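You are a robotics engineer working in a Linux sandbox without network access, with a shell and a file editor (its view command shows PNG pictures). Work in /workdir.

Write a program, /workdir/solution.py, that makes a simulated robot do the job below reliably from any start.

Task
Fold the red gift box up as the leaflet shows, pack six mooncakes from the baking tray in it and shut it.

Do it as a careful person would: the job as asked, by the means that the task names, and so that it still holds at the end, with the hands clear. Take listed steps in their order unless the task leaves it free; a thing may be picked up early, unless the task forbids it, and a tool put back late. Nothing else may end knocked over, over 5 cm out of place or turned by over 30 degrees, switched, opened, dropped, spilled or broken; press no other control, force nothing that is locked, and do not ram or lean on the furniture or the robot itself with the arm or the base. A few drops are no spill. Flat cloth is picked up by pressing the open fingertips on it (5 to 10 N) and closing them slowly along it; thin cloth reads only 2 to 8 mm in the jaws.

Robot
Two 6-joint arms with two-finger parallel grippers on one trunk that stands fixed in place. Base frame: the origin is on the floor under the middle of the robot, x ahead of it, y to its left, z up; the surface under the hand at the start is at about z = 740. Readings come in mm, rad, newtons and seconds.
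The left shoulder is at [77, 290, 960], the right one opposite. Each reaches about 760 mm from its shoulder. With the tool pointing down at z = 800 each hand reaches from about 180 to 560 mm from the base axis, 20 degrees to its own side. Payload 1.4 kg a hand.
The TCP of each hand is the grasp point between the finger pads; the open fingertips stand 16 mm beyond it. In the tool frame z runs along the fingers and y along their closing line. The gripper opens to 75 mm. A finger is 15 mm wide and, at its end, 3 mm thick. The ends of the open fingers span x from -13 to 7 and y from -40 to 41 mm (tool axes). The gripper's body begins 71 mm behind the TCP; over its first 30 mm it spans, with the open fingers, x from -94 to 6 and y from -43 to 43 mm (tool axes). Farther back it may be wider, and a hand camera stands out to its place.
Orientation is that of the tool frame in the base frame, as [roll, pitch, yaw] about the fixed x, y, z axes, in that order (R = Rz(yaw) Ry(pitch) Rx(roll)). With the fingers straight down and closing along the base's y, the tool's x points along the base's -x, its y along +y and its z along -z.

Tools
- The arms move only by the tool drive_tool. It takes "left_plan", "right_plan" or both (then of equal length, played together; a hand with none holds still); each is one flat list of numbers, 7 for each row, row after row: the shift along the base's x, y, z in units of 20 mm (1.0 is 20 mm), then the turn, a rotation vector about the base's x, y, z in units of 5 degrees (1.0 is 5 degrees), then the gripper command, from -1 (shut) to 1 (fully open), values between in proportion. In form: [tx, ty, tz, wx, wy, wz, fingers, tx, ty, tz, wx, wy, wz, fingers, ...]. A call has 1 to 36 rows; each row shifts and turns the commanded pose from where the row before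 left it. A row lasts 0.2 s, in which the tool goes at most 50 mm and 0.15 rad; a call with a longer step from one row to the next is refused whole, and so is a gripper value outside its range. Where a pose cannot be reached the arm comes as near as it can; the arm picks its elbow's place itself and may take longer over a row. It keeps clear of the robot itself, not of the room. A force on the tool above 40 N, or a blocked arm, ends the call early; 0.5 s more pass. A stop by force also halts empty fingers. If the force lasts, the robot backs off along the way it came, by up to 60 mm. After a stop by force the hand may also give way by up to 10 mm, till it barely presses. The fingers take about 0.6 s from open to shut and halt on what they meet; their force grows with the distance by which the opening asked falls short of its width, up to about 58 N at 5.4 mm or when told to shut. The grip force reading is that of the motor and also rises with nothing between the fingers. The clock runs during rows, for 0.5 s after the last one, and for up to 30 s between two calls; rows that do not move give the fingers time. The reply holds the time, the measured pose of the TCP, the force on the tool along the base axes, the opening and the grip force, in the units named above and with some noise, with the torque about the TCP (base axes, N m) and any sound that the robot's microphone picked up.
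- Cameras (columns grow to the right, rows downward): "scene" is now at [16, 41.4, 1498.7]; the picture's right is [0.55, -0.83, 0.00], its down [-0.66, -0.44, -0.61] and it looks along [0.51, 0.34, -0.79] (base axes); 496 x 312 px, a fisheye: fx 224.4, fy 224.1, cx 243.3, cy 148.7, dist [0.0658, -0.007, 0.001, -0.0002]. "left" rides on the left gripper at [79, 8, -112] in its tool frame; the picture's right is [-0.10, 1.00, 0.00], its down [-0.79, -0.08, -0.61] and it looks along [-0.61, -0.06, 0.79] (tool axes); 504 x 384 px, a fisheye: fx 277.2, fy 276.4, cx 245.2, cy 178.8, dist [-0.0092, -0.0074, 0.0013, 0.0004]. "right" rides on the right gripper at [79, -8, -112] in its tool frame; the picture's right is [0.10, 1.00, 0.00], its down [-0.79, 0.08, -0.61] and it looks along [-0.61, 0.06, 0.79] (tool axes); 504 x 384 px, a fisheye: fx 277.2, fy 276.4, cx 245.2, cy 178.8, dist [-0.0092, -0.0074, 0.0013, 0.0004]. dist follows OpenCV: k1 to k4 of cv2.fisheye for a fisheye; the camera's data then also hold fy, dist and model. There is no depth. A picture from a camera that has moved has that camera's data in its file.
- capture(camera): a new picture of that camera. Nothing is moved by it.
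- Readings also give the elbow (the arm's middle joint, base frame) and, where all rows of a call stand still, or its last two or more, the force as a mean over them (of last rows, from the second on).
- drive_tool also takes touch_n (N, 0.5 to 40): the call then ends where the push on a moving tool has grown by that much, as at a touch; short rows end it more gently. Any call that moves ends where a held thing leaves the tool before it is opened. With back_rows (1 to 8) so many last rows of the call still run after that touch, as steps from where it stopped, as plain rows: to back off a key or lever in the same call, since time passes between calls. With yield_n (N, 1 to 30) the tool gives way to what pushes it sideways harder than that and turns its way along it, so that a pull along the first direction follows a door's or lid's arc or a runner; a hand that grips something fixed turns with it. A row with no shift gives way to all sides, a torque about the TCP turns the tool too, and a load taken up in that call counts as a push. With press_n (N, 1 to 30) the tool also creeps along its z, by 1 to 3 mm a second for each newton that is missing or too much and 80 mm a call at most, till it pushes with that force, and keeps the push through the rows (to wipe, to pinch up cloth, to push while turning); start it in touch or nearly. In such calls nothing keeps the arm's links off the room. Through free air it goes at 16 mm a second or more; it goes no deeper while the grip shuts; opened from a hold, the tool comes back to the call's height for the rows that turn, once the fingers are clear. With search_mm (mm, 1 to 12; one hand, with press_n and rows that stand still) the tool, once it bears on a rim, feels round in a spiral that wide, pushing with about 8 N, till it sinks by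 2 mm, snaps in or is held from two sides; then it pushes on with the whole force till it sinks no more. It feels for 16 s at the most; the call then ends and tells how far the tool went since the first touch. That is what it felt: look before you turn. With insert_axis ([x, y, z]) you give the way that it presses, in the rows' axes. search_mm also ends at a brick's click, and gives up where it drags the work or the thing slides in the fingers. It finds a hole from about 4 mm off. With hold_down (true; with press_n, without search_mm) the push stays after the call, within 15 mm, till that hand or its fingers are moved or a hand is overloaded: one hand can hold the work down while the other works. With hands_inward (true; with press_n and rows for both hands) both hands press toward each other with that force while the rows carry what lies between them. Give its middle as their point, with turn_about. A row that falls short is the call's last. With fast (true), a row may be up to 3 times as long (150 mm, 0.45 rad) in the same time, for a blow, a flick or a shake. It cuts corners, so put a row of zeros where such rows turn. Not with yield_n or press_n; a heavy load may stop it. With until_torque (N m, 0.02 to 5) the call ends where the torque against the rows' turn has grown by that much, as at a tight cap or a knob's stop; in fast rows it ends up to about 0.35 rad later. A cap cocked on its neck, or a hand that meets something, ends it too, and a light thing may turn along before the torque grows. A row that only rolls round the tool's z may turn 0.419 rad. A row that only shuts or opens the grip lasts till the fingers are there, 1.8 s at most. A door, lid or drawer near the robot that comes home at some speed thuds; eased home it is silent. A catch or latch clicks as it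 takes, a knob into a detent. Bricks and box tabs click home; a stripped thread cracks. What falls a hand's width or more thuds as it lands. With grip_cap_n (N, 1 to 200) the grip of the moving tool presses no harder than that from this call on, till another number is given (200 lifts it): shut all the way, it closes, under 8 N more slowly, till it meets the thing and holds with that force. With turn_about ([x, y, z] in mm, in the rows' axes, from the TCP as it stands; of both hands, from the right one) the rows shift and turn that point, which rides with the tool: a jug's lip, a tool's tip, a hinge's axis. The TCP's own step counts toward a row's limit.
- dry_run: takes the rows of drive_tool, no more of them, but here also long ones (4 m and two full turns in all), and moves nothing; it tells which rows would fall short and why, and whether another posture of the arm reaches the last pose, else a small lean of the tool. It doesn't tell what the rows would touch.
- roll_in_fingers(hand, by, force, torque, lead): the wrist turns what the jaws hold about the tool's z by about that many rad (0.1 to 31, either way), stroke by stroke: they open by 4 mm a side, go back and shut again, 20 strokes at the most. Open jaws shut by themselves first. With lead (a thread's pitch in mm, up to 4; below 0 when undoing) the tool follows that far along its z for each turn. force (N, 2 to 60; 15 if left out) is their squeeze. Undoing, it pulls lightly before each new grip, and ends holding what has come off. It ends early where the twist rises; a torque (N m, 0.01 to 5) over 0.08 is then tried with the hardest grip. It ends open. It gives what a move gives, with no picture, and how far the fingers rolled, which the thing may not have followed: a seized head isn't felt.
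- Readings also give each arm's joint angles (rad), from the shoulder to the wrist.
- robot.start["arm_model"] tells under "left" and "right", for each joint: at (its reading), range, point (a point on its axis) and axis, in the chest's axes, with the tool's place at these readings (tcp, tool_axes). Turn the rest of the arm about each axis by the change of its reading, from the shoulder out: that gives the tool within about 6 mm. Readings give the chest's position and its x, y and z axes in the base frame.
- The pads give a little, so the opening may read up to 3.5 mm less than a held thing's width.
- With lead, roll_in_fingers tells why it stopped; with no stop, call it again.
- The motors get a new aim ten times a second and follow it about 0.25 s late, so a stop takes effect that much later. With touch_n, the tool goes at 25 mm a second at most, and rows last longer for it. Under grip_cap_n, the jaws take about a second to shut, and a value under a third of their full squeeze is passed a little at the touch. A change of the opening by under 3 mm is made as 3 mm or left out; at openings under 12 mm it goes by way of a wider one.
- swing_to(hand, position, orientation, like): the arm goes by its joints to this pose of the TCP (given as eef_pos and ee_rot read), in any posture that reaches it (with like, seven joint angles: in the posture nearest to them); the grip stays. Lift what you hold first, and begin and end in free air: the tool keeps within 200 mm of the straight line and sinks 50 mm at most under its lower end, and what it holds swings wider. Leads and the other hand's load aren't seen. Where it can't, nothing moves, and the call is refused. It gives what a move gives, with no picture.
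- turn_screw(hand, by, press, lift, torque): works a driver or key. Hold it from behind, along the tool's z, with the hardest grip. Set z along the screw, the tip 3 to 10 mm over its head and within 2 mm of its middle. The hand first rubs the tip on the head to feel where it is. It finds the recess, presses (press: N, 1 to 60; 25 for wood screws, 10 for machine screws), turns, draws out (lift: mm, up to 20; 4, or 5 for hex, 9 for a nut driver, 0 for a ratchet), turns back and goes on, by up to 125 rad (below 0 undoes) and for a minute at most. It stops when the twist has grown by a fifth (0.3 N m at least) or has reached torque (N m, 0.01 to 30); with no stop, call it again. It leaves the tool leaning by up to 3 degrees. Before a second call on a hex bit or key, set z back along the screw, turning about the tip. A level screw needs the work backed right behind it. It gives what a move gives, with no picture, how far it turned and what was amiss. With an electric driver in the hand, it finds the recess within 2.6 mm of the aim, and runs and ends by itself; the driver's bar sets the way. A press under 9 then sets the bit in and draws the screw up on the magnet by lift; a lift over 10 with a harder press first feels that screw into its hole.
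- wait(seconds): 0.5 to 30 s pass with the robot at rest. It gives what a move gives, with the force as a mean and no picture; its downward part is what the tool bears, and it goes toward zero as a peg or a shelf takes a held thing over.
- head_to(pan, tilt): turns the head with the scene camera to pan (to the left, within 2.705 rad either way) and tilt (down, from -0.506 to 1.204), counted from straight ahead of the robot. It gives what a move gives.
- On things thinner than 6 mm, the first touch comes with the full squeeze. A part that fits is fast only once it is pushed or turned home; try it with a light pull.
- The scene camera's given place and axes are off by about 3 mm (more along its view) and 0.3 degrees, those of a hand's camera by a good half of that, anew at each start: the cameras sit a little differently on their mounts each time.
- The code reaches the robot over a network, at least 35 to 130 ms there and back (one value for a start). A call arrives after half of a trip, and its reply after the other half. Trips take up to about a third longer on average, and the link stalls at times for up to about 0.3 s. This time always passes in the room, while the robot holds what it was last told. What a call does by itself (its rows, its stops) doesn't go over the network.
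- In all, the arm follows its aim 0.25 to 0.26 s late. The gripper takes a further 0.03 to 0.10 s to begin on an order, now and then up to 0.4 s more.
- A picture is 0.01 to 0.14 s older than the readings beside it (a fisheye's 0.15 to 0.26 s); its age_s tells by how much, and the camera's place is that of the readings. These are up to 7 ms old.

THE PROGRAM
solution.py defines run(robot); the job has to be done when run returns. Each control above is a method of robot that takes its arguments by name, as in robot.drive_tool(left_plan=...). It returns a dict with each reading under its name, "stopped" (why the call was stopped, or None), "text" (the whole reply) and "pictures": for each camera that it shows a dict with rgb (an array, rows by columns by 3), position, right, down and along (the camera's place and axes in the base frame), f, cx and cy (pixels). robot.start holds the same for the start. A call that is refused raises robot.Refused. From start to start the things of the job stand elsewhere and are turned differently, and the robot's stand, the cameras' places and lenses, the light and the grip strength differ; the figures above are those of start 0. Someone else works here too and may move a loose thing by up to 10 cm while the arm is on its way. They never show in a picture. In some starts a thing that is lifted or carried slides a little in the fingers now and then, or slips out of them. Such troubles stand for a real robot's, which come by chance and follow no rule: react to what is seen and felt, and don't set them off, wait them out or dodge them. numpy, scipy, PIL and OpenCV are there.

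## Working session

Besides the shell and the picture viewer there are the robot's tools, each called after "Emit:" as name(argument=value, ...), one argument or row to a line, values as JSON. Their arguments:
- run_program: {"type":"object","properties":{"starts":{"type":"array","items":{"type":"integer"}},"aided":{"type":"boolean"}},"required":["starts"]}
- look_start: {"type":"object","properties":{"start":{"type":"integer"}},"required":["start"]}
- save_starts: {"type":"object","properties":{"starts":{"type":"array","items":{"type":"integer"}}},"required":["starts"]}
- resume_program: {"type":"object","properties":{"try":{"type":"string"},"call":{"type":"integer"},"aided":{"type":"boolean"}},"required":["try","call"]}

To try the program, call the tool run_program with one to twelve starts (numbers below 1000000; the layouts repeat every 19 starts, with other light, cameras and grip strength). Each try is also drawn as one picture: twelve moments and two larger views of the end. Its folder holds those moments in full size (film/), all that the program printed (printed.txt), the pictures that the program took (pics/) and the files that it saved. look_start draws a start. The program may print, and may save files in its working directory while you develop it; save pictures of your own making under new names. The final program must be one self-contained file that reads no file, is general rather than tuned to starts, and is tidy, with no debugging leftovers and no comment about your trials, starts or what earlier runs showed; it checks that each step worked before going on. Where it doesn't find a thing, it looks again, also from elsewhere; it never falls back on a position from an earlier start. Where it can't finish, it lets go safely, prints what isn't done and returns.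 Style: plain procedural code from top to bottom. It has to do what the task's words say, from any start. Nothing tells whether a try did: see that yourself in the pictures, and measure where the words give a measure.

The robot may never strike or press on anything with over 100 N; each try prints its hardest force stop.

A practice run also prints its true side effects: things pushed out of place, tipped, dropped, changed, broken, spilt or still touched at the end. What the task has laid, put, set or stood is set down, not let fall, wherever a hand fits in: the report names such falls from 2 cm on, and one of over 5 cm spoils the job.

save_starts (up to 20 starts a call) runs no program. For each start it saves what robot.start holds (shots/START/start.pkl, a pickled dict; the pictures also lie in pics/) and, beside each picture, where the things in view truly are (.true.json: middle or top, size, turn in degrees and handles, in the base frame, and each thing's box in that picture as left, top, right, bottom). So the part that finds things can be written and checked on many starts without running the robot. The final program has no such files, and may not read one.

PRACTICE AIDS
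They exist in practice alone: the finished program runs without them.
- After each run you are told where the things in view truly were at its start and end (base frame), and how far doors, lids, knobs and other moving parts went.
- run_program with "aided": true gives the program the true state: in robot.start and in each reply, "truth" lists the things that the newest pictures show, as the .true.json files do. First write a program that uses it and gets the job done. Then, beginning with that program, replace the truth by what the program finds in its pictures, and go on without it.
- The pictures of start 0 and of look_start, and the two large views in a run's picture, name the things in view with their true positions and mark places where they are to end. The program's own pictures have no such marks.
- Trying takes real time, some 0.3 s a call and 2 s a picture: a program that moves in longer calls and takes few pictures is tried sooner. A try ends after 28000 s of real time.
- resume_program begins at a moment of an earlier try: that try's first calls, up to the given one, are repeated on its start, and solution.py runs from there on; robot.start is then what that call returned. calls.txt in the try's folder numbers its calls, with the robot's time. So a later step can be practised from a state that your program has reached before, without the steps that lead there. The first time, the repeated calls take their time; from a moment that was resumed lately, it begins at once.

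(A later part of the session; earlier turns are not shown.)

```bash
cd /workdir/src; cat p7_steps.py
```

```text
# ---------------------------------------------------------------- making a stroke

def go_to_rest(hand):
    if np.linalg.norm(difference(tool_pose(hand), RESTS[hand])) > 25:
        travel(hand, RESTS[hand], 75)
        recall_aim(hand)


def retreat(hand):
    """Let go, draw the fingers back and take the hand to its rest."""
    tool = tool_pose(hand)
    if hand in S.holding or S.now[hand + "_grip_force"] > 2 and S.now[hand + "_finger_gap"] > 1.5:
        set_opening(hand, min(S.now[hand + "_finger_gap"] + 12, 75))
    if room_from_things(arm_now(hand)[0], {}, ())[0] < 30:
        go(hand, step_to(tool, speed=60), step_to(shifted(tool, 15 * Z - 55 * tool[:3, 2]), speed=70))
    go_to_rest(hand)


GAZE = (0.35, 1.1)


def gaze(pan, tilt):
    if S.gaze != (pan, tilt):
        act("head_to", pan=pan, tilt=tilt)
        S.gaze = pan, tilt


def find_box():
    """With the hands at rest, see where the box is and how it stands; if need be, with the head turned."""
    for pan, tilt in (GAZE, (0.7, 1.0), (0.0, 1.0), GAZE):
        gaze(pan, tilt)
        if look("scene") > 0.7:
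            return gaze(*GAZE)
    raise Failed("the box is not to be seen")


def glance(hand):
    """Look with a hand's camera and, if that leaves doubt, with the head's.  Returns the hand's picture."""
    agreement, view = look(hand), S.view
    if agreement < 0.8:
        look("scene")
    return view


def inspect(hand, target, away, unlike=None):
    """Look at a point with a hand's camera, from a pose that suits the arm and differs from an earlier one."""
    tools = np.tile(np.eye(4), (len(ROTATIONS), 1, 1))
    tools[:, :3, :3], tools[:, :3, 3] = ROTATIONS, target - ROTATIONS @ (-0.45 * away, 0, away)
    index, own, tight, _, q = fitting(hand, step_to(tools, 75), ())
    if not len(index):
        return None
    pick = index[np.argmin(own + 4 * tight + np.abs(q[:, 5]) / 10 + (0 if unlike is None else np.abs(TURNS[unlike, index] - 55) / 3))]
    travel(hand, tools[pick], 75)
    glance(hand)
    return pick


def loose_cakes(view):
    """The cakes in a picture that are not in their slots."""
    box = inverse(box_pose())
    return [foot for foot in find_cakes(view) if all(np.linalg.norm(carry(box, foot)[:2] - spot) > 25 for spot in S.packed)]


def note_loose_cakes(cakes):
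    note_cakes({f"cake {i}": foot for i, foot in enumerate(cakes[:CAKES - len(S.packed)])})
    if len(S.cakes) == CAKES and not any(map(in_box, cakes)):
        note_tray(cakes[:CAKES])


def views_from_elsewhere():
    for pan, tilt in ((-0.1, 1.0), (0.5, 0.8)):
        gaze(pan, tilt)
        yield take_picture("scene")
    for hand in HANDS:
        yield take_picture(hand)
    for hand in HANDS:
        inspect(hand, box_pose()[:3, 3], 150)
        go_to_rest(hand)
        yield S.view


def find_loose_cakes():
    """Find the cakes that are yet to be packed in the last picture; look from elsewhere while some are missing."""
    cakes, views = loose_cakes(S.view), views_from_elsewhere()
    while len(cakes) + len(S.packed) < CAKES and (view := next(views, None)):
        cakes += [foot for foot in loose_cakes(view) if all(np.linalg.norm(foot - known) > 35 for known in cakes)]
    gaze(*GAZE)
    if not cakes and len(S.packed) < CAKES:
        raise Failed("no mooncake is to be seen")
    note_loose_cakes(cakes)


def confirm():
    """Look closely at panels that have moved and were not seen since."""
    for hand in HANDS:
        if S.unseen:
            log('UNSEEN', S.unseen)  #D
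            index = list(PANELS).index(min(S.unseen))
            inspect(hand, (placed_panels(S.mean[BOX], S.mean[BENDS])[index] @ PANEL_BLOCKS[index][0])[:3, 3], 110)
            go_to_rest(hand)
    S.unseen = {}


def check_unchanged(shape, leeway=12):
    """Break off if the box's pose and creases are no longer those that a stroke was planned for."""
    change = S.mean[:len(SHAPE)] - shape
    if np.linalg.norm(change[[0, 1, 5]] * (1, 1, 2)) > 12:
        raise Interrupted("the box has moved")
    unsure = DOUBLE_WALL if bends()["front"] > 78 else ("top",)
    if any(abs(by) > leeway for name, by in zip(CREASES, change[BENDS]) if name in S.worked and name not in unsure):
        raise Interrupted("a panel has moved")


def approach(hand, stroke, looking=True, leeway=12):
    """Take a hand to the start of a stroke and look from there.  Returns the stroke's path as it is after the look."""
    shape = shape_with({})
    travel(hand, stroke()[0].tool, stroke()[0].gap)
    S.view = glance(hand) if looking else S.view
    check_unchanged(shape, leeway)
    if not allowed(hand, stroke()):
        raise Interrupted("the arm cannot follow")
    return stroke()


def must_follow(hand, path):
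    if not follow(hand, path):
        raise Interrupted("a stroke was cut short")


def back_out(hand, path):
    """Take a hand back along the path by which it came."""
    go(hand, *[step_to(point.tool, point.gap, speed=80) for point in path[-2::-1]])


def shaken(changes, touched):
    """After a stroke, grow less sure of the box's place and of the creases, most of those that bore the stroke."""
    bearing = [PANELS[name].parent for name in CREASES if name in changes]
    for name, angle in bends().items():
        doubt(name, 6 if name in bearing else 3 if name in touched or abs(angle) > 5 else 0)
    box_may_have_moved(4)
    to_be_seen(changes)


def work_on(creases):
    """Note the creases that a stroke bends, and those that bear it.  Only these are expected to be found changed."""
    S.worked = {name for crease in CREASES if crease in creases for name in (crease, PANELS[crease].parent)}


def carry_out(hand, stroke, hold, touched):
    """Make a stroke while the other hand holds the box, if it takes that; take the hands away and see what came of it."""
    before, held, changes = bends(), {}, {}
    work_on(stroke()[-1].angles)
    try:
        if hold:
            holding = approach(other(hand), hold)
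            held = holding[-1].angles
            must_follow(other(hand), holding)
            expect(held, 2)
            box_may_have_moved(3)
        path = approach(hand, stroke, "back" not in held)
        changes = {name: value for name, value in path[-1].angles.items() if name not in held}
        S.guesses = [changes]
        must_follow(hand, path)
        expect(changes, 8)
        S.guesses = [{name: before[name] for name in changes if name in CREASES}]
    finally:
        expect({name: before[name] for name in held}, 4)
        shaken(changes, touched)
    if hold:
        back_out(other(hand), holding)
    close_up = take_picture(hand)
    go_to_rest(hand)
    go_to_rest(other(hand))
    find_box()
    cakes = loose_cakes(S.view)
    if len(cakes) + len(S.packed) >= CAKES:
        note_loose_cakes(cakes)
    recognise(close_up)
    confirm()


NO_WAY = "no pose of the hands fits"


def no_way():
    raise Interrupted(NO_WAY)


def planned(cost, make=no_way):
    """A plan: what it costs, and the function that carries it out."""
    return SimpleNamespace(cost=cost, make=make if np.isfinite(cost) else no_way)


def plan(choices, touched, hold_choices=None):
    """The cost of the best way to make a stroke, and a function that makes it."""
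    cost, hand, stroke, hold = choose(choices, ("table", *touched), hold_choices)
    return planned(cost, partial(carry_out, hand, stroke, hold, touched))


# ---------------------------------------------------------------- folding

def plan_side_lift(name):
    """Hold a side down and tilt the blank up about its crease: by the right rim, or by the left wall once that stands."""
    s = SIDES[name]
    if name == "left":
        choices = [(abs(u) / 20 + (pitch / 14) ** 2, partial(lift_path, u, turn(X, 11) @ turn(Y, pitch) @ pointing(-Z, flip * Y)))
                   for u in (0, -45, 45) for pitch in range(-40, 41, 10) for flip in (1, -1)]
    else:
        choices = [(cost + 44 - top, partial(tilt_path, "right side", wall, spot, rot, top, True))
                   for top in (44, 38) for cost, wall, spot, rot in wall_grips(["left side"], range(-36, 37, 12))]
    tight = hits_robot(name + " side", 42)
    return plan([(cost + tight, stroke) for cost, stroke in choices], list(PANELS),
                holds(18, (0, 126 * s), (0, -2 * s), [(u, 126 * s) for u in (0, -35, 35)]))


def plan_side_sweep(name):
    """A side that lies low is first raised with little overlap.  Its ears end up bent a little outward."""
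    s, crease = SIDES[name], name + " side"
    pushes = [((np.clip(1.05 * bends()[crease] - 2, 5, 14), 14), 65, 29, 4, 0)] * int(bends()[crease] < 25) + [((15, 15), 158, 88, 8, 14)]
    ears = {ear: -18 for ear in with_children(crease)[1:] if abs(bends()[ear]) < 20}
    choices = [(cost + abs(u) / 20, stroke) for u in (0, -45, 45)
               for cost, stroke in steered(partial(sweep_path, crease, (u, s * 151.2), -s * Y, pushes, False, ears), ("table", *with_children(crease)))]
    return plan(choices, with_children(crease), holds(20, (0, -66 * s), (0, 2 * s)))


def plan_ear(name, end):
    s, crease = SIDES[name], f"{name} {end} ear"
    e, top, seconds = (-1, 144, 3) if end == "front" else (1, 152, 2)
    stroke = partial(sweep_path, crease, (e * 123, s * 143), -s * Y, [((34, 28), top, 0.57 * top, 10, seconds)], True, {})
    return plan(steered(stroke, ("table", "floor", crease, end)), ["floor", crease, end], holds(14, (0, -66 * s)) + [(cost + 6, hold) for cost, hold in clamps(8)])


def plan_tilt(crease, tops):
    walls = [wall for wall in standing_walls() if wall != "front" and not S.packed]
    costs = {top: (tops[0] - top) / 2 + hits_robot(crease, top) for top in tops}
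    return plan([(cost / 2 + costs[top], partial(tilt_path, crease, wall, spot, rot, top))
                 for top in tops for cost, wall, spot, rot in wall_grips(walls, range(-56, 57, 7))], [*walls, "floor"])


def astride_front(path, places):
    """Ways to take a path with the fingers on both sides of the front wall, best at the first of these places."""
    return [(abs(v - places[0]) / 30 + (pitch / 14) ** 2 + ((lean - 2) / 3) ** 2, partial(path, v, turn(Y, -lean) @ turn(X, pitch) @ pointing(-Z, flip * X)))
            for v in places for pitch in range(-36, 37, 12) for lean in (4, 0, -4) for flip in (1, -1)]


FRONT_TOUCHED = [*with_children("front"), "left front ear", "right front ear", "floor"]


def plan_front_roll():
    return plan(astride_front(lock_path, (0, -28, 28)), FRONT_TOUCHED, clamps(12))


def plan_front_press():
    """Press on the locked wall over one tab, and the next time over the other."""
    return plan(astride_front(press_path, np.array([55, 40, 20]) * (-1) ** S.setbacks), FRONT_TOUCHED)


def plan_wing_start(name):
    s, wing = SIDES[name], name + " wing"
    return plan([((105 - top) / 4 + ((pitch - 10) / 25) ** 2 + abs(u - 225) / 15,
                  partial(twist_path, wing, wing, (u, s * 111), turn(Z, s * pitch) @ pointing(-s * Y, flip * Z), np.linspace(45, top, 4), 1, 75))
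                 for top in (105, 90, 75) for u in (210, 228) for pitch in range(-10, 51, 10) for flip in (1, -1)], with_children("back"))


def plan_wing_sweep(name):
    s, wing = SIDES[name], name + " wing"
    flat = {name: 0 for name in ("back", "lid") if name == "back" or bends()[name] > 6}
    stroke = partial(sweep_path, wing, (200, s * 138.6), -s * Y, [((14, 14), 165, 98, 8, 5)], False, flat)
    spots = [(u, v * s) for u in (145, 185, 225) for v in (-60, -10, 40, 75)]
    return plan(steered(stroke, ("table", wing, "lid")), [wing, "lid"], holds(18, (200, -10 * s), (0, 2 * s), spots, **flat))


def plan_back():
    course = np.linspace(bends()["back"], 90, 7)
    choices = [(6 * slip + (pitch / 20) ** 2 + (225 - u) / 15,
                partial(twist_path, "back", name + " wing", (u, s * 114), turn(Z, s * pitch) @ pointing(-s * Y, flip * Z), course, 3, 44, slip))
               for name, s in SIDES.items() for u in (205, 225) for pitch in range(-30, 31, 10) for flip in (1, -1) for slip in (0.25, 0.45, 0.65)]
    return plan(choices, with_children("back"), holds(15, (0, 0)) + clamps(8))


def plan_flap():
    grips = [(pitch, v) for pitch in range(-100, 101, 10) for v in ((-68, -30, 30, 68) if abs(pitch) < 40 else (68 * np.sign(pitch),))]
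    return plan([((100 - top) / 3 + start / 15,
                  partial(twist_path, "flap", "flap", (288, v), turn(Z, pitch) @ pointing(-X, flip * Z), np.linspace(start, top, 5), 0, 60 + start / 3))
                 for top in (100, 90, 80) for start in (0, 25, 45) for pitch, v in grips for flip in (1, -1)], ["back", "lid", "flap"])


# ---------------------------------------------------------------- moving the box to where the arms can work

def way_cramped(target):
    return max(cramped(on_the_way(target, share)) for share in (0.35, 0.7, 1))


def remoteness(place, target):
    return np.linalg.norm(np.subtract(place, target) * (1, 1, 3))


def plan_shift(target):
    """Pinch a standing wall and slide the box to the target, or a good part of the way."""
    grips = [(wall, (u, s * 122), -s * Y) for name, s in SIDES.items() for wall in {name + " side"} & set(standing_walls()) for u in (0, -40, 40)]
    grips += [("front", (u, v), X) for v in (0, -60, 60) for u in (-98, -110) if "front" in standing_walls()]
    return plan([((pitch / 18) ** 2 + 60 * (1 - share) + (spot[0] == -110) * 3,
                  partial(shift_path, wall, spot, turn(Z, pitch) @ pointing(inward, flip * Z), tuple(on_the_way(target, share).values())))
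                 for wall, spot, inward in grips for pitch in range(-45, 46, 15) for flip in (1, -1) for share in (1, 0.5)],
                [*with_children("front"), "left side", "right side"])


def plan_slide(target):
    """Drag or shove the flat blank nearer to the target."""
    here, choices = box_place(), []
    far = remoteness(here, target)
    for share in (1, 0.5):
        way = np.r_[target[:2] - here[:2], 0] * share * min(1, 120 / far)
        cost = 50 * remoteness(here + way, target) / far + way_cramped(here + way)
        choices += [(cost + (lean / 16) ** 2, partial(drag_path, turn(Z, spin) @ turn(Y, -lean) @ DOWN, way))
                    for spin in range(0, 360, 20) for lean in range(-24, 37, 12)]
        angle = np.clip(target[2] - here[2], -25, 25) * share
        for u, v in ((-155, 97.7), (-95, 149.2), (215, 138.6), (290, 86.5)) if abs(angle) > 3 else ():
            s = np.sign(angle * (BLANK_MIDDLE[0] - u))
            rim, inward = np.array([u, s * v, 0]), -s * Y
            cost = 50 * remoteness(shoved_place(rim, inward, angle), target) / far + way_cramped(shoved_place(rim, inward, angle))
            choices += [(cost + (pitch / 16) ** 2 + (lean / 16) ** 2,
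                         partial(shove_path, rim, inward, turn(X, s * lean) @ turn(inward, pitch) @ pointing(-Z, flip * inward), angle))
                        for pitch in range(-40, 41, 10) for lean in (0, 12, -12, 24, -24) for flip in (1, -1)]
    return plan(choices, list(PANELS))


def cost_if(changes, planner):
    """What a step would cost with these changes to the box."""
    mean, cakes = S.mean, S.cakes
    riding = {name: carry(inverse(box_pose()), foot) for name, foot in cakes.items() if in_box(foot)}
    S.mean = np.r_[shape_with(changes), mean[len(SHAPE):]]
    note_cakes({**cakes, **{name: carry(box_pose(), foot) for name, foot in riding.items()}})
    cost, S.mean = planner().cost, mean
    note_cakes(cakes)
    return cost


def plan_ahead(*steps):
    """The cost of the worst of several steps, each given as the changes made till then and its planner."""
    worst = 0
    for changes, planner in steps:
        worst = max(worst, cost_if(changes, planner)) if np.isfinite(worst) else worst
    return SimpleNamespace(cost=worst, make=lambda: None)


def better_place(planner, places, cost_here):
    """Near one of the places that suit a step, where the box has room and the step costs least; None to stay."""
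    near = np.mgrid[-60:61:20, -60:61:20, -20:21:10].reshape(3, -1).T
    spots = np.vstack([place + near for place in places])
    odds = np.concatenate([3 * rank + np.linalg.norm(near * (1, 1, 3), axis=1) / 8 for rank in range(len(places))])
    odds += [remoteness(spot, box_place()) / 40 + cramped(at_place(spot)) + way_cramped(spot) for spot in spots]
    best, found = (cost_here - SHIFT_COST, None), 0
    for _ in range(16):
        pick = odds.argmin()
        if odds[pick] >= best[0] or found == 3:
            break
        cost = cost_if(at_place(spots[pick]), planner)
        found += np.isfinite(cost)
        log('   place', spots[pick], round(odds[pick]), np.round(cost))  #D
        best = min(best, (cost + odds[pick], spots[pick]), key=lambda b: b[0])
        odds += 12 * np.exp(-(np.linalg.norm((spots - spots[pick]) * (1, 1, 3), axis=1) / 35) ** 2)
        odds[pick] = np.inf
    return best[1]


SHIFT_COST = 25


def make_room_for(planner, places):
    """Plan a step, after moving the box if the arms work much better elsewhere."""
    step, target, searches = planner(), None, 0
    for _ in range(8):
        if target is None or remoteness(target, box_place()) < 15:
            target, searches = better_place(planner, places, step.cost) if searches < 2 else None, searches + 1
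        if target is None:
            break
        shift = plan_shift(target) if standing_walls() else plan_slide(target)
        log('MOVE', box_place(), target, step.cost, shift.cost)  #D
        if not np.isfinite(shift.cost):
            break
        shift.make()
        S.guesses = []
        step = planner()
        if step.cost < SHIFT_COST + 15:
            break
    return step


def clear_hands():
    """Take both hands away, the upper one first."""
    for hand in 2 * sorted(HANDS, key=lambda hand: -tool_pose(hand)[2, 3]):
        with suppress(Interrupted):
            retreat(hand)


def attempt(what, planner, places):
    """Make one try at a step, and tell how much it counts.  If it is broken off, take the hands away and look afresh."""
    log('=====', what)  #D
    S.guesses = []
    try:
        make_room_for(planner, places).make()
        return 1
    except Interrupted as trouble:
        print(f"Broken off while {what}: {trouble}.")
        log('TROUBLE', trouble)  #D
        clear_hands()
        box_may_have_moved(6)
        find_box()
        with suppress(Interrupted):
            find_loose_cakes()
            confirm()
        return 1.5 if str(trouble) == NO_WAY else 0.6
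```

```bash
cd /workdir/src; cat p5_plan.py
```

```text
# ---------------------------------------------------------------- planning

def hand_spheres():
    """The shut gripper as spheres in the tool frame: centre, radius, and the finger (1, -1, 0) each belongs to."""
    spheres = []
    for z, count in ((15, 2), (9, 2), (2, 3), (-5, 3), (-13, 3), (-23, 4), (-35, 4), (-50, 4)):
        r = np.interp(z, (-50, -13, 15), (11, 3.5, 1))
        for x in np.linspace(np.interp(z, (-50, -13, 15), (-62, -28, -6)) + r, 6 - r, count):
            spheres += [(x, s * r, z, r, s) for s in (1, -1)]
    spheres += [(x, y, -78, 17, 0) for x in (-79, -56, -32, -9) for y in (-28, 0, 28)]
    spheres += [(x, y, z, 5, 0) for x in (-90, 2) for y in (-39, 39) for z in (-67, -90)]
    spheres += [(-44, 0, -125, 38, 0), (81, 0, -117, 28, 0), (45, 0, -122, 14, 0), (15, 0, -127, 12, 0)]
    spheres = np.array(spheres, float)
    return spheres[:, :3], spheres[:, 3], spheres[:, 4]


HAND_CENTRES, HAND_RADII, FINGER = hand_spheres()
RADII = np.r_[HAND_RADII, 38, 37, 35, 42, [47.0] * 12]
FINGER_ENDS = 34
ROOM_WANTED, ROOM_NEEDED = 14.0, 2.0
HELD = ("table", *[name for name in PANELS if "ear" not in name])


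def block(place, size, cylinder=False):
    """An obstacle: the inverse of its middle's pose, half its size, and whether it is round."""
    return inverse(place), np.array(size) / 2, cylinder


def cake_block(foot, width):
    return block(pose(place=foot + CAKE_HEIGHT / 2 * Z), (width, width, CAKE_HEIGHT), True)


BODY = [block(pose(place=(29, 0, 850)), (300, 900, 24)), block(pose(place=(0, 0, 1000)), (200, 160, 1400))]
PANEL_BLOCKS = [(pose(place=(*(p.outline.min(0) + p.outline.max(0)) / 2, CARD / 2)), (*np.ptp(p.outline, axis=0), CARD))
                for p in PANELS.values()]


def box_blocks(angles):
    """The panels and the packed cakes as obstacles, with these changes to the box as it is believed."""
    key = (*np.round(shape_with(angles), 1), *S.packed)
    if key not in S.blocks:
        places = placed_panels(key[BOX], key[BENDS])
        S.blocks[key] = [block(place @ middle, size) for place, (middle, size) in zip(places, PANEL_BLOCKS)]
        S.blocks[key] += [cake_block(carry(places[0], (*spot, CARD)), CAKE_WIDTH - 4) for spot in S.packed]
    return S.blocks[key]


def arm_spheres(hand, tools, gaps):
    """For each tool pose, the centres of the spheres that make up gripper and arm; the upper arm's come last."""
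    arm = S.arm[hand]
    q = np.radians(joints_for(arm, tools))[:, :, None]
    local = HAND_CENTRES + np.multiply.outer(np.broadcast_to(gaps, len(tools)), FINGER / 2)[..., None] * Y
    gripper = local @ tools[:, :3, :3].transpose(0, 2, 1) + tools[:, None, :3, 3]
    out = np.cos(q[:, 0]) * X - arm.side * np.sin(q[:, 0]) * Y
    pitch = q[:, 1:4].sum(1)
    wrist = tools[:, :3, 3] - HAND * tools[:, :3, 2] - HAND_SIDE * tools[:, :3, 0]
    cuff = wrist - WRIST * (np.sin(pitch) * out + np.cos(pitch) * Z)
    shoulder = arm.base + SHOULDER * out
    elbow = shoulder + UPPER_ARM * (np.sin(q[:, 1]) * out + np.cos(q[:, 1]) * Z)
    crank = elbow + CRANK * (np.sin(q[:, 1] + q[:, 2]) * Z - np.cos(q[:, 1] + q[:, 2]) * out)
    outward = np.sin(pitch) * Z - np.cos(pitch) * out
    motor = [wrist + 69 * outward, 0.3 * wrist + 0.7 * cuff + 37 * outward]
    links = [motor, np.linspace(wrist, cuff, 3)[:2], np.linspace(cuff, crank, 6), np.linspace(elbow, shoulder, 6)]
    return np.concatenate([gripper, np.concatenate(links).transpose(1, 0, 2)], 1)


def distances(centres, blocks, radii=RADII):
    """From each sphere, by default those of an arm, to each obstacle."""
    places, halves, cylinders = (np.array(a) for a in zip(*blocks))
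    local = (centres @ places[:, :3, :3].reshape(-1, 3).T).reshape(*centres.shape[:-1], len(blocks), 3) + places[:, :3, 3]
    local[..., cylinders, :2] = np.linalg.norm(local[..., cylinders, :2], axis=-1, keepdims=True) * (1, 0)
    return np.linalg.norm(np.maximum(np.abs(local) - halves, 0), axis=-1) - radii[:, None]


def apart(first, second, radii=(RADII, RADII)):
    """The least distance between two sets of spheres, for each pose."""
    square = (first ** 2).sum(-1)[..., None] + (second ** 2).sum(-1)[..., None, :] - 2 * first @ np.swapaxes(second, -1, -2)
    return (np.sqrt(np.maximum(square, 0)) - radii[0][:, None] - radii[1]).min((-2, -1))


def room_from_robot(centres):
    """How far an arm stays from the robot's body, and its gripper from its own upper arm."""
    count = len(HAND_RADII)
    return np.minimum(distances(centres, BODY)[:, :-3].min((1, 2)), apart(centres[:, :count], centres[:, -6:], (HAND_RADII, RADII[-6:])))


def room_from_things(centres, angles, touched):
    """How far an arm stays from the table and all on it.  The fingers' ends are free to touch the named things."""
    names = ["table", *PANELS, *["packed cake"] * len(S.packed), *S.things]
    blocks = [block(pose(place=(0, 0, TABLE - 500)), (4000, 4000, 1000)), *box_blocks(angles), *S.things.values()]
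    gaps = distances(centres, blocks)
    near = [name in touched for name in names]
    gaps[..., :FINGER_ENDS, near] = np.inf
    gaps[..., :np.count_nonzero(FINGER), near] += 8
    return gaps.min((1, 2))


def cramped(changes):
    """A penalty for the box, with these changes, touching the things round it or leaving the table."""
    shape = shape_with(changes)
    places = placed_panels(shape[BOX], shape[BENDS])
    if any(cv2.pointPolygonTest(S.table, tuple(corner[:2]), False) < 0 for corner in carry(places[0], CUBE * (60, 75, 0))):
        return np.inf
    points = rim_points(places)
    things = [thing for name, thing in S.things.items() if name not in S.cakes or not in_box(S.cakes[name])]
    return np.maximum(1 - distances(points, BODY + things, np.zeros(1)).min(1) / 10, 0).sum()


def hits_robot(crease, top):
    """A penalty for the box coming near the robot's body as it tips up about a crease."""
    shapes = [shape_with(tipped(crease, angle)) for angle in np.linspace(0, top, 4)[1:]]
    room = min(distances(rim_points(placed_panels(shape[BOX], shape[BENDS])), BODY, np.zeros(1)).min() for shape in shapes)
    return np.inf if room < 8 else 2 * max(20 - room, 0)


def in_box(foot):
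    return np.all(np.abs(carry(inverse(box_pose()), foot)[:2]) < (70, 95))


def note_table():
    """All that is known of the table is that it reaches wherever things lie at the start."""
    points = [rim_points(placed_panels(S.mean[BOX], S.mean[BENDS]))]
    points += [carry(inverse(place), 0.9 * half * CUBE) for place, half, _ in S.things.values()]
    S.table = cv2.convexHull(np.vstack(points)[:, :2].astype(np.float32))


def arm_now(hand):
    """An arm's spheres where it is, and where it is told to be."""
    return [arm_spheres(hand, tool[None], S.now[hand + "_finger_gap"]) for tool in (tool_pose(hand), S.aim[hand])]


def review(hand, path, touched):
    """Rate a path: its penalty for tight spots, and the arm's spheres along it, as they are and as they are aimed."""
    arm = S.arm[hand]
    q = joints_for(arm, np.array([p.tool for p in path]))
    spare = slack(arm, q).min()
    if spare < 5 or np.abs(np.diff(q, axis=0)).max() > 60:
        return None
    room, real = np.inf, []
    for last, point in zip(path[:1] + path, path):
        step = difference(point.tool, last.tool)
        shares = np.linspace(1, 0, int(np.linalg.norm(step * (1, 1, 1, 2, 2, 2)) / 16) + 1, endpoint=False)
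        real.append(arm_spheres(hand, np.array([nudged(last.tool, t * step) for t in shares]), point.width))
        room = min(room, room_from_things(real[-1][:None if point.angles == last.angles else 1], point.angles, touched).min())
        if room < ROOM_NEEDED:
            return None
    real = np.concatenate(real)
    aims = np.array([aim_for(hand, joints, 0, p.push) for joints, p in zip(q, path)])
    aimed = arm_spheres(hand, aims, [p.width for p in path])
    spare = min(spare, slack(arm, joints_for(arm, aims)).min() + 3.5)
    room = min(room, room_from_robot(real).min() - 5, room_from_robot(aimed).min() - 8)
    if spare < 5 or room < ROOM_NEEDED:
        return None
    return SimpleNamespace(penalty=1.5 * max(ROOM_WANTED - room, 0) + max(14 - spare, 0), spheres=(real, aimed), path=path)


def crowding(first, second):
    """The penalty for two arms coming close, each given as it is and as it is aimed.  Each refusal asks for more room."""
    room = min(apart(a, b).min() for a, b in zip(first, second)) - 18 * S.refusals
    return np.inf if room < 8 else max(25 - room, 0)


def other(hand):
    return HANDS[1 - HANDS.index(hand)]


def choose(choices, touched, holds=None, held_things=HELD):
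    """The best of the choices (cost, function that gives a path), for either hand.  With holds, choices of the same
    kind for the other hand, also the best hold that leaves room for it.  Returns cost, hand, stroke and hold.
    After setbacks, other choices than the best get their chance."""
    S.blocks, best, held = {}, (np.inf, None, None, None), {}
    holds = holds and sorted(holds, key=lambda choice: choice[0])
    resting = {hand: [arm_spheres(hand, RESTS[hand][None], 75)] * 2 for hand in HANDS}
    chance = np.random.default_rng(S.setbacks)
    choices = [(cost + chance.uniform(0, 8 * max(S.setbacks - 1, 0)), stroke) for cost, stroke in choices]
    for cost, stroke in sorted(choices, key=lambda choice: choice[0]):
        if cost >= best[0] - 4:
            break
        path = stroke()
        for hand in HANDS:
            work = review(hand, path, touched)
            if work and not holds:
                best = min(best, (cost + work.penalty + crowding(work.spheres, resting[other(hand)]), hand, stroke, None), key=lambda b: b[0])
            for i, (hold_cost, hold) in enumerate(holds if work and holds else ()):
                total = cost + work.penalty + hold_cost
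                if total >= best[0] - 2:
                    break
                if (hand, i) not in held:
                    held[hand, i] = review(other(hand), hold(), held_things)
                if held[hand, i] and total + held[hand, i].penalty < best[0]:
                    pressing = [spheres[-1:] for spheres in held[hand, i].spheres]
                    total += held[hand, i].penalty + crowding(work.spheres, pressing)
                    if total < best[0] and all(room_from_things(pressing[0], p.angles, held_things) > 4 for p in path):
                        best = (total, hand, stroke, hold)
    return best


LEANS = [(0, 0)] + [(lean, way) for lean in (10, 20, 30, 40, 50) for way in np.arange(0, 360, 600 / lean)]
ROTATIONS = np.array([turn(turn(Z, way)[0], lean) @ turn(Z, spin) @ DOWN for lean, way in LEANS for spin in range(0, 360, 20)])
TURNS = np.degrees(np.arccos(np.clip((np.einsum("aij,bij->ab", ROTATIONS, ROTATIONS) - 1) / 2, -1, 1)))
JOINT_WEIGHTS = np.array([1, 1, 1, 0.5, 0.5, 0.4])


def fitting(hand, point, touched):
    """Of a waypoint's many orientations, those that a hand can take: their index, own cost, cost of tightness,
    the gripper's middle and the weighted joint angles."""
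    q = joints_for(S.arm[hand], point.tool)
    spare, own = slack(S.arm[hand], q), point.cost + (1 + point.tool[:, 2, 2]) * 25
    index = np.flatnonzero((spare > 7) & (own < 45))
    centres = arm_spheres(hand, point.tool[index], point.width)
    room = np.minimum(room_from_things(centres, point.angles, touched), room_from_robot(centres) - 12)
    tight = np.maximum(ROOM_WANTED - room, 0) ** 2 / 2 + np.maximum(16 - spare[index], 0) ** 2 / 3
    facts = index, own[index], tight, centres[:, :len(HAND_RADII)].mean(1), q[index] * JOINT_WEIGHTS
    return [fact[room > ROOM_NEEDED + 1] for fact in facts]


def steered(stroke, touched):
    """Choices for a stroke that may take another orientation at each waypoint: for either hand the cheapest sequence
    of orientations, found by dynamic programming, and such as keep the hand more to its own side."""
    points, choices = stroke(repeat(ROTATIONS)), []
    whim = (ROTATIONS * np.random.default_rng(S.setbacks).normal(size=(3, 3))).sum((1, 2)) * 3 * max(S.setbacks - 1, 0)
    for hand in HANDS:
        side, stages = S.arm[hand].side * Y, [fitting(hand, point, touched) for point in points]
        for aside in (0 * X, side, side + X, side - X) if all(len(stage[0]) for stage in stages) else ():
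            total, trail, last, joints = np.zeros(len(stages[0][0])), [], stages[0][0], stages[0][4]
            for index, own, tight, middle, q in stages:
                ways = total[:, None] + np.where(TURNS[np.ix_(last, index)] < 27, (cdist(joints, q) / 5) ** 2, np.inf)
                total, last, joints = ways.min(0) + own + whim[index] + tight - 0.5 * middle @ aside, index, q
                trail.append(ways.argmin(0))
            pick, rots, cost = total.argmin(), [], 0
            for (index, own, *_), back in zip(stages[::-1], trail[::-1]):
                rots, cost, pick = [ROTATIONS[index[pick]]] + rots, cost + own[pick] / len(stages), back[pick]
            if np.isfinite(total.min()):
                choices.append((cost, partial(stroke, rots)))
    return choices


def route(hand, tool, gap):
    """Waypoints through free air from where the hand is to a pose: straight by the joints, or by a detour."""
    arm, neighbour = S.arm[hand], arm_now(other(hand))
    start, end = joints_for(arm, tool_pose(hand)), joints_for(arm, tool)

    def room(q):
        centres = arm_spheres(hand, np.array([chain(arm, joints)[0] for joints in q]), max(gap, S.gap[hand]))
        return np.min([room_from_things(centres, {}, ()), room_from_robot(centres), *(apart(centres, n) - 5 for n in neighbour)])
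    needed = min(25, room([start, end]) - 3)
    chance = np.random.default_rng(0)
    for spread in np.linspace(0, 40, 300):
        vias = np.linspace(start, end, 4) + spread * np.outer((0, 1, 1, 0), chance.normal(size=6) - 0.6 * np.eye(6)[1])
        q = np.vstack([np.linspace(a, b, int(np.abs((b - a) * JOINT_WEIGHTS).max() / 3) + 2)[1:] for a, b in zip(vias, vias[1:])])
        if slack(arm, q).min() > min(3, slack(arm, start) - 1) and room(q) > needed:
            return [step_to(chain(arm, joints)[0], gap, speed=220) for joints in q[::-1][::3][::-1]]
    raise Interrupted(f"the {hand} hand finds no free way")


def travel(hand, tool, gap):
    S.holding.discard(hand)
    if not go(hand, *route(hand, tool, gap), step_to(tool, gap), grip_cap_n=200):
        raise Interrupted(f"the {hand} hand was stopped on its way")


def press_to(hand, point, fix):
    """Go to a waypoint whose force is only a guess.  The force and the aim are corrected, in fix, until the fingertip
    neither lags nor strays.  Tells whether it has come near."""
    way = unit(point.push)
    for _ in range(3):
        if not go(hand, step_to(shifted(point.tool, fix.offset), point.gap, fix.gain * point.push, point.speed, point.angles)):
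            return False
        pushing, idle = (carry(aim_for(hand, read_joints(hand), 0, share * fix.gain * point.push), TIP * Z) for share in (1, 0))
        error = tip_error(hand, point)
        ahead, astray = error @ way, error - (error @ way) * way
        fix.gain = np.clip(fix.gain * np.clip(1 - 0.8 * ahead / max((pushing - idle) @ way, 6), 0.7, 1.35), 0.4, 1.8)
        fix.offset = np.clip(fix.offset - (fix.offset @ way) * way - 0.6 * astray, -9, 9)
        if ahead > -4.5 and np.linalg.norm(astray) < 7:
            break
    return ahead > -20


def follow(hand, path):
    """Run along a path and do what its waypoints ask for on arrival.  Where that tells more of the box's place, the
    rest of the path goes with it.  Tells whether all of it was done."""
    fix, batch, origin = SimpleNamespace(gain=0.85, offset=np.zeros(3)), [], inverse(box_pose())
    for point, after in zip(path, path[1:] + [None]):
        point = SimpleNamespace(**{**vars(point), "tool": box_pose() @ origin @ point.tool})
        batch.append(point)
        if S.stepwise == 1 and not (point.then or point.guessed) and len(path) > 5: point.then = lambda hand: True  #D
        if point.then or point.guessed or not after or after.guessed:
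            arrived = press_to(hand, point, fix) if point.guessed else go(hand, *batch)
            if not arrived or (point.then and point.then(hand) is False):
                return False
            batch = []
    return True
```

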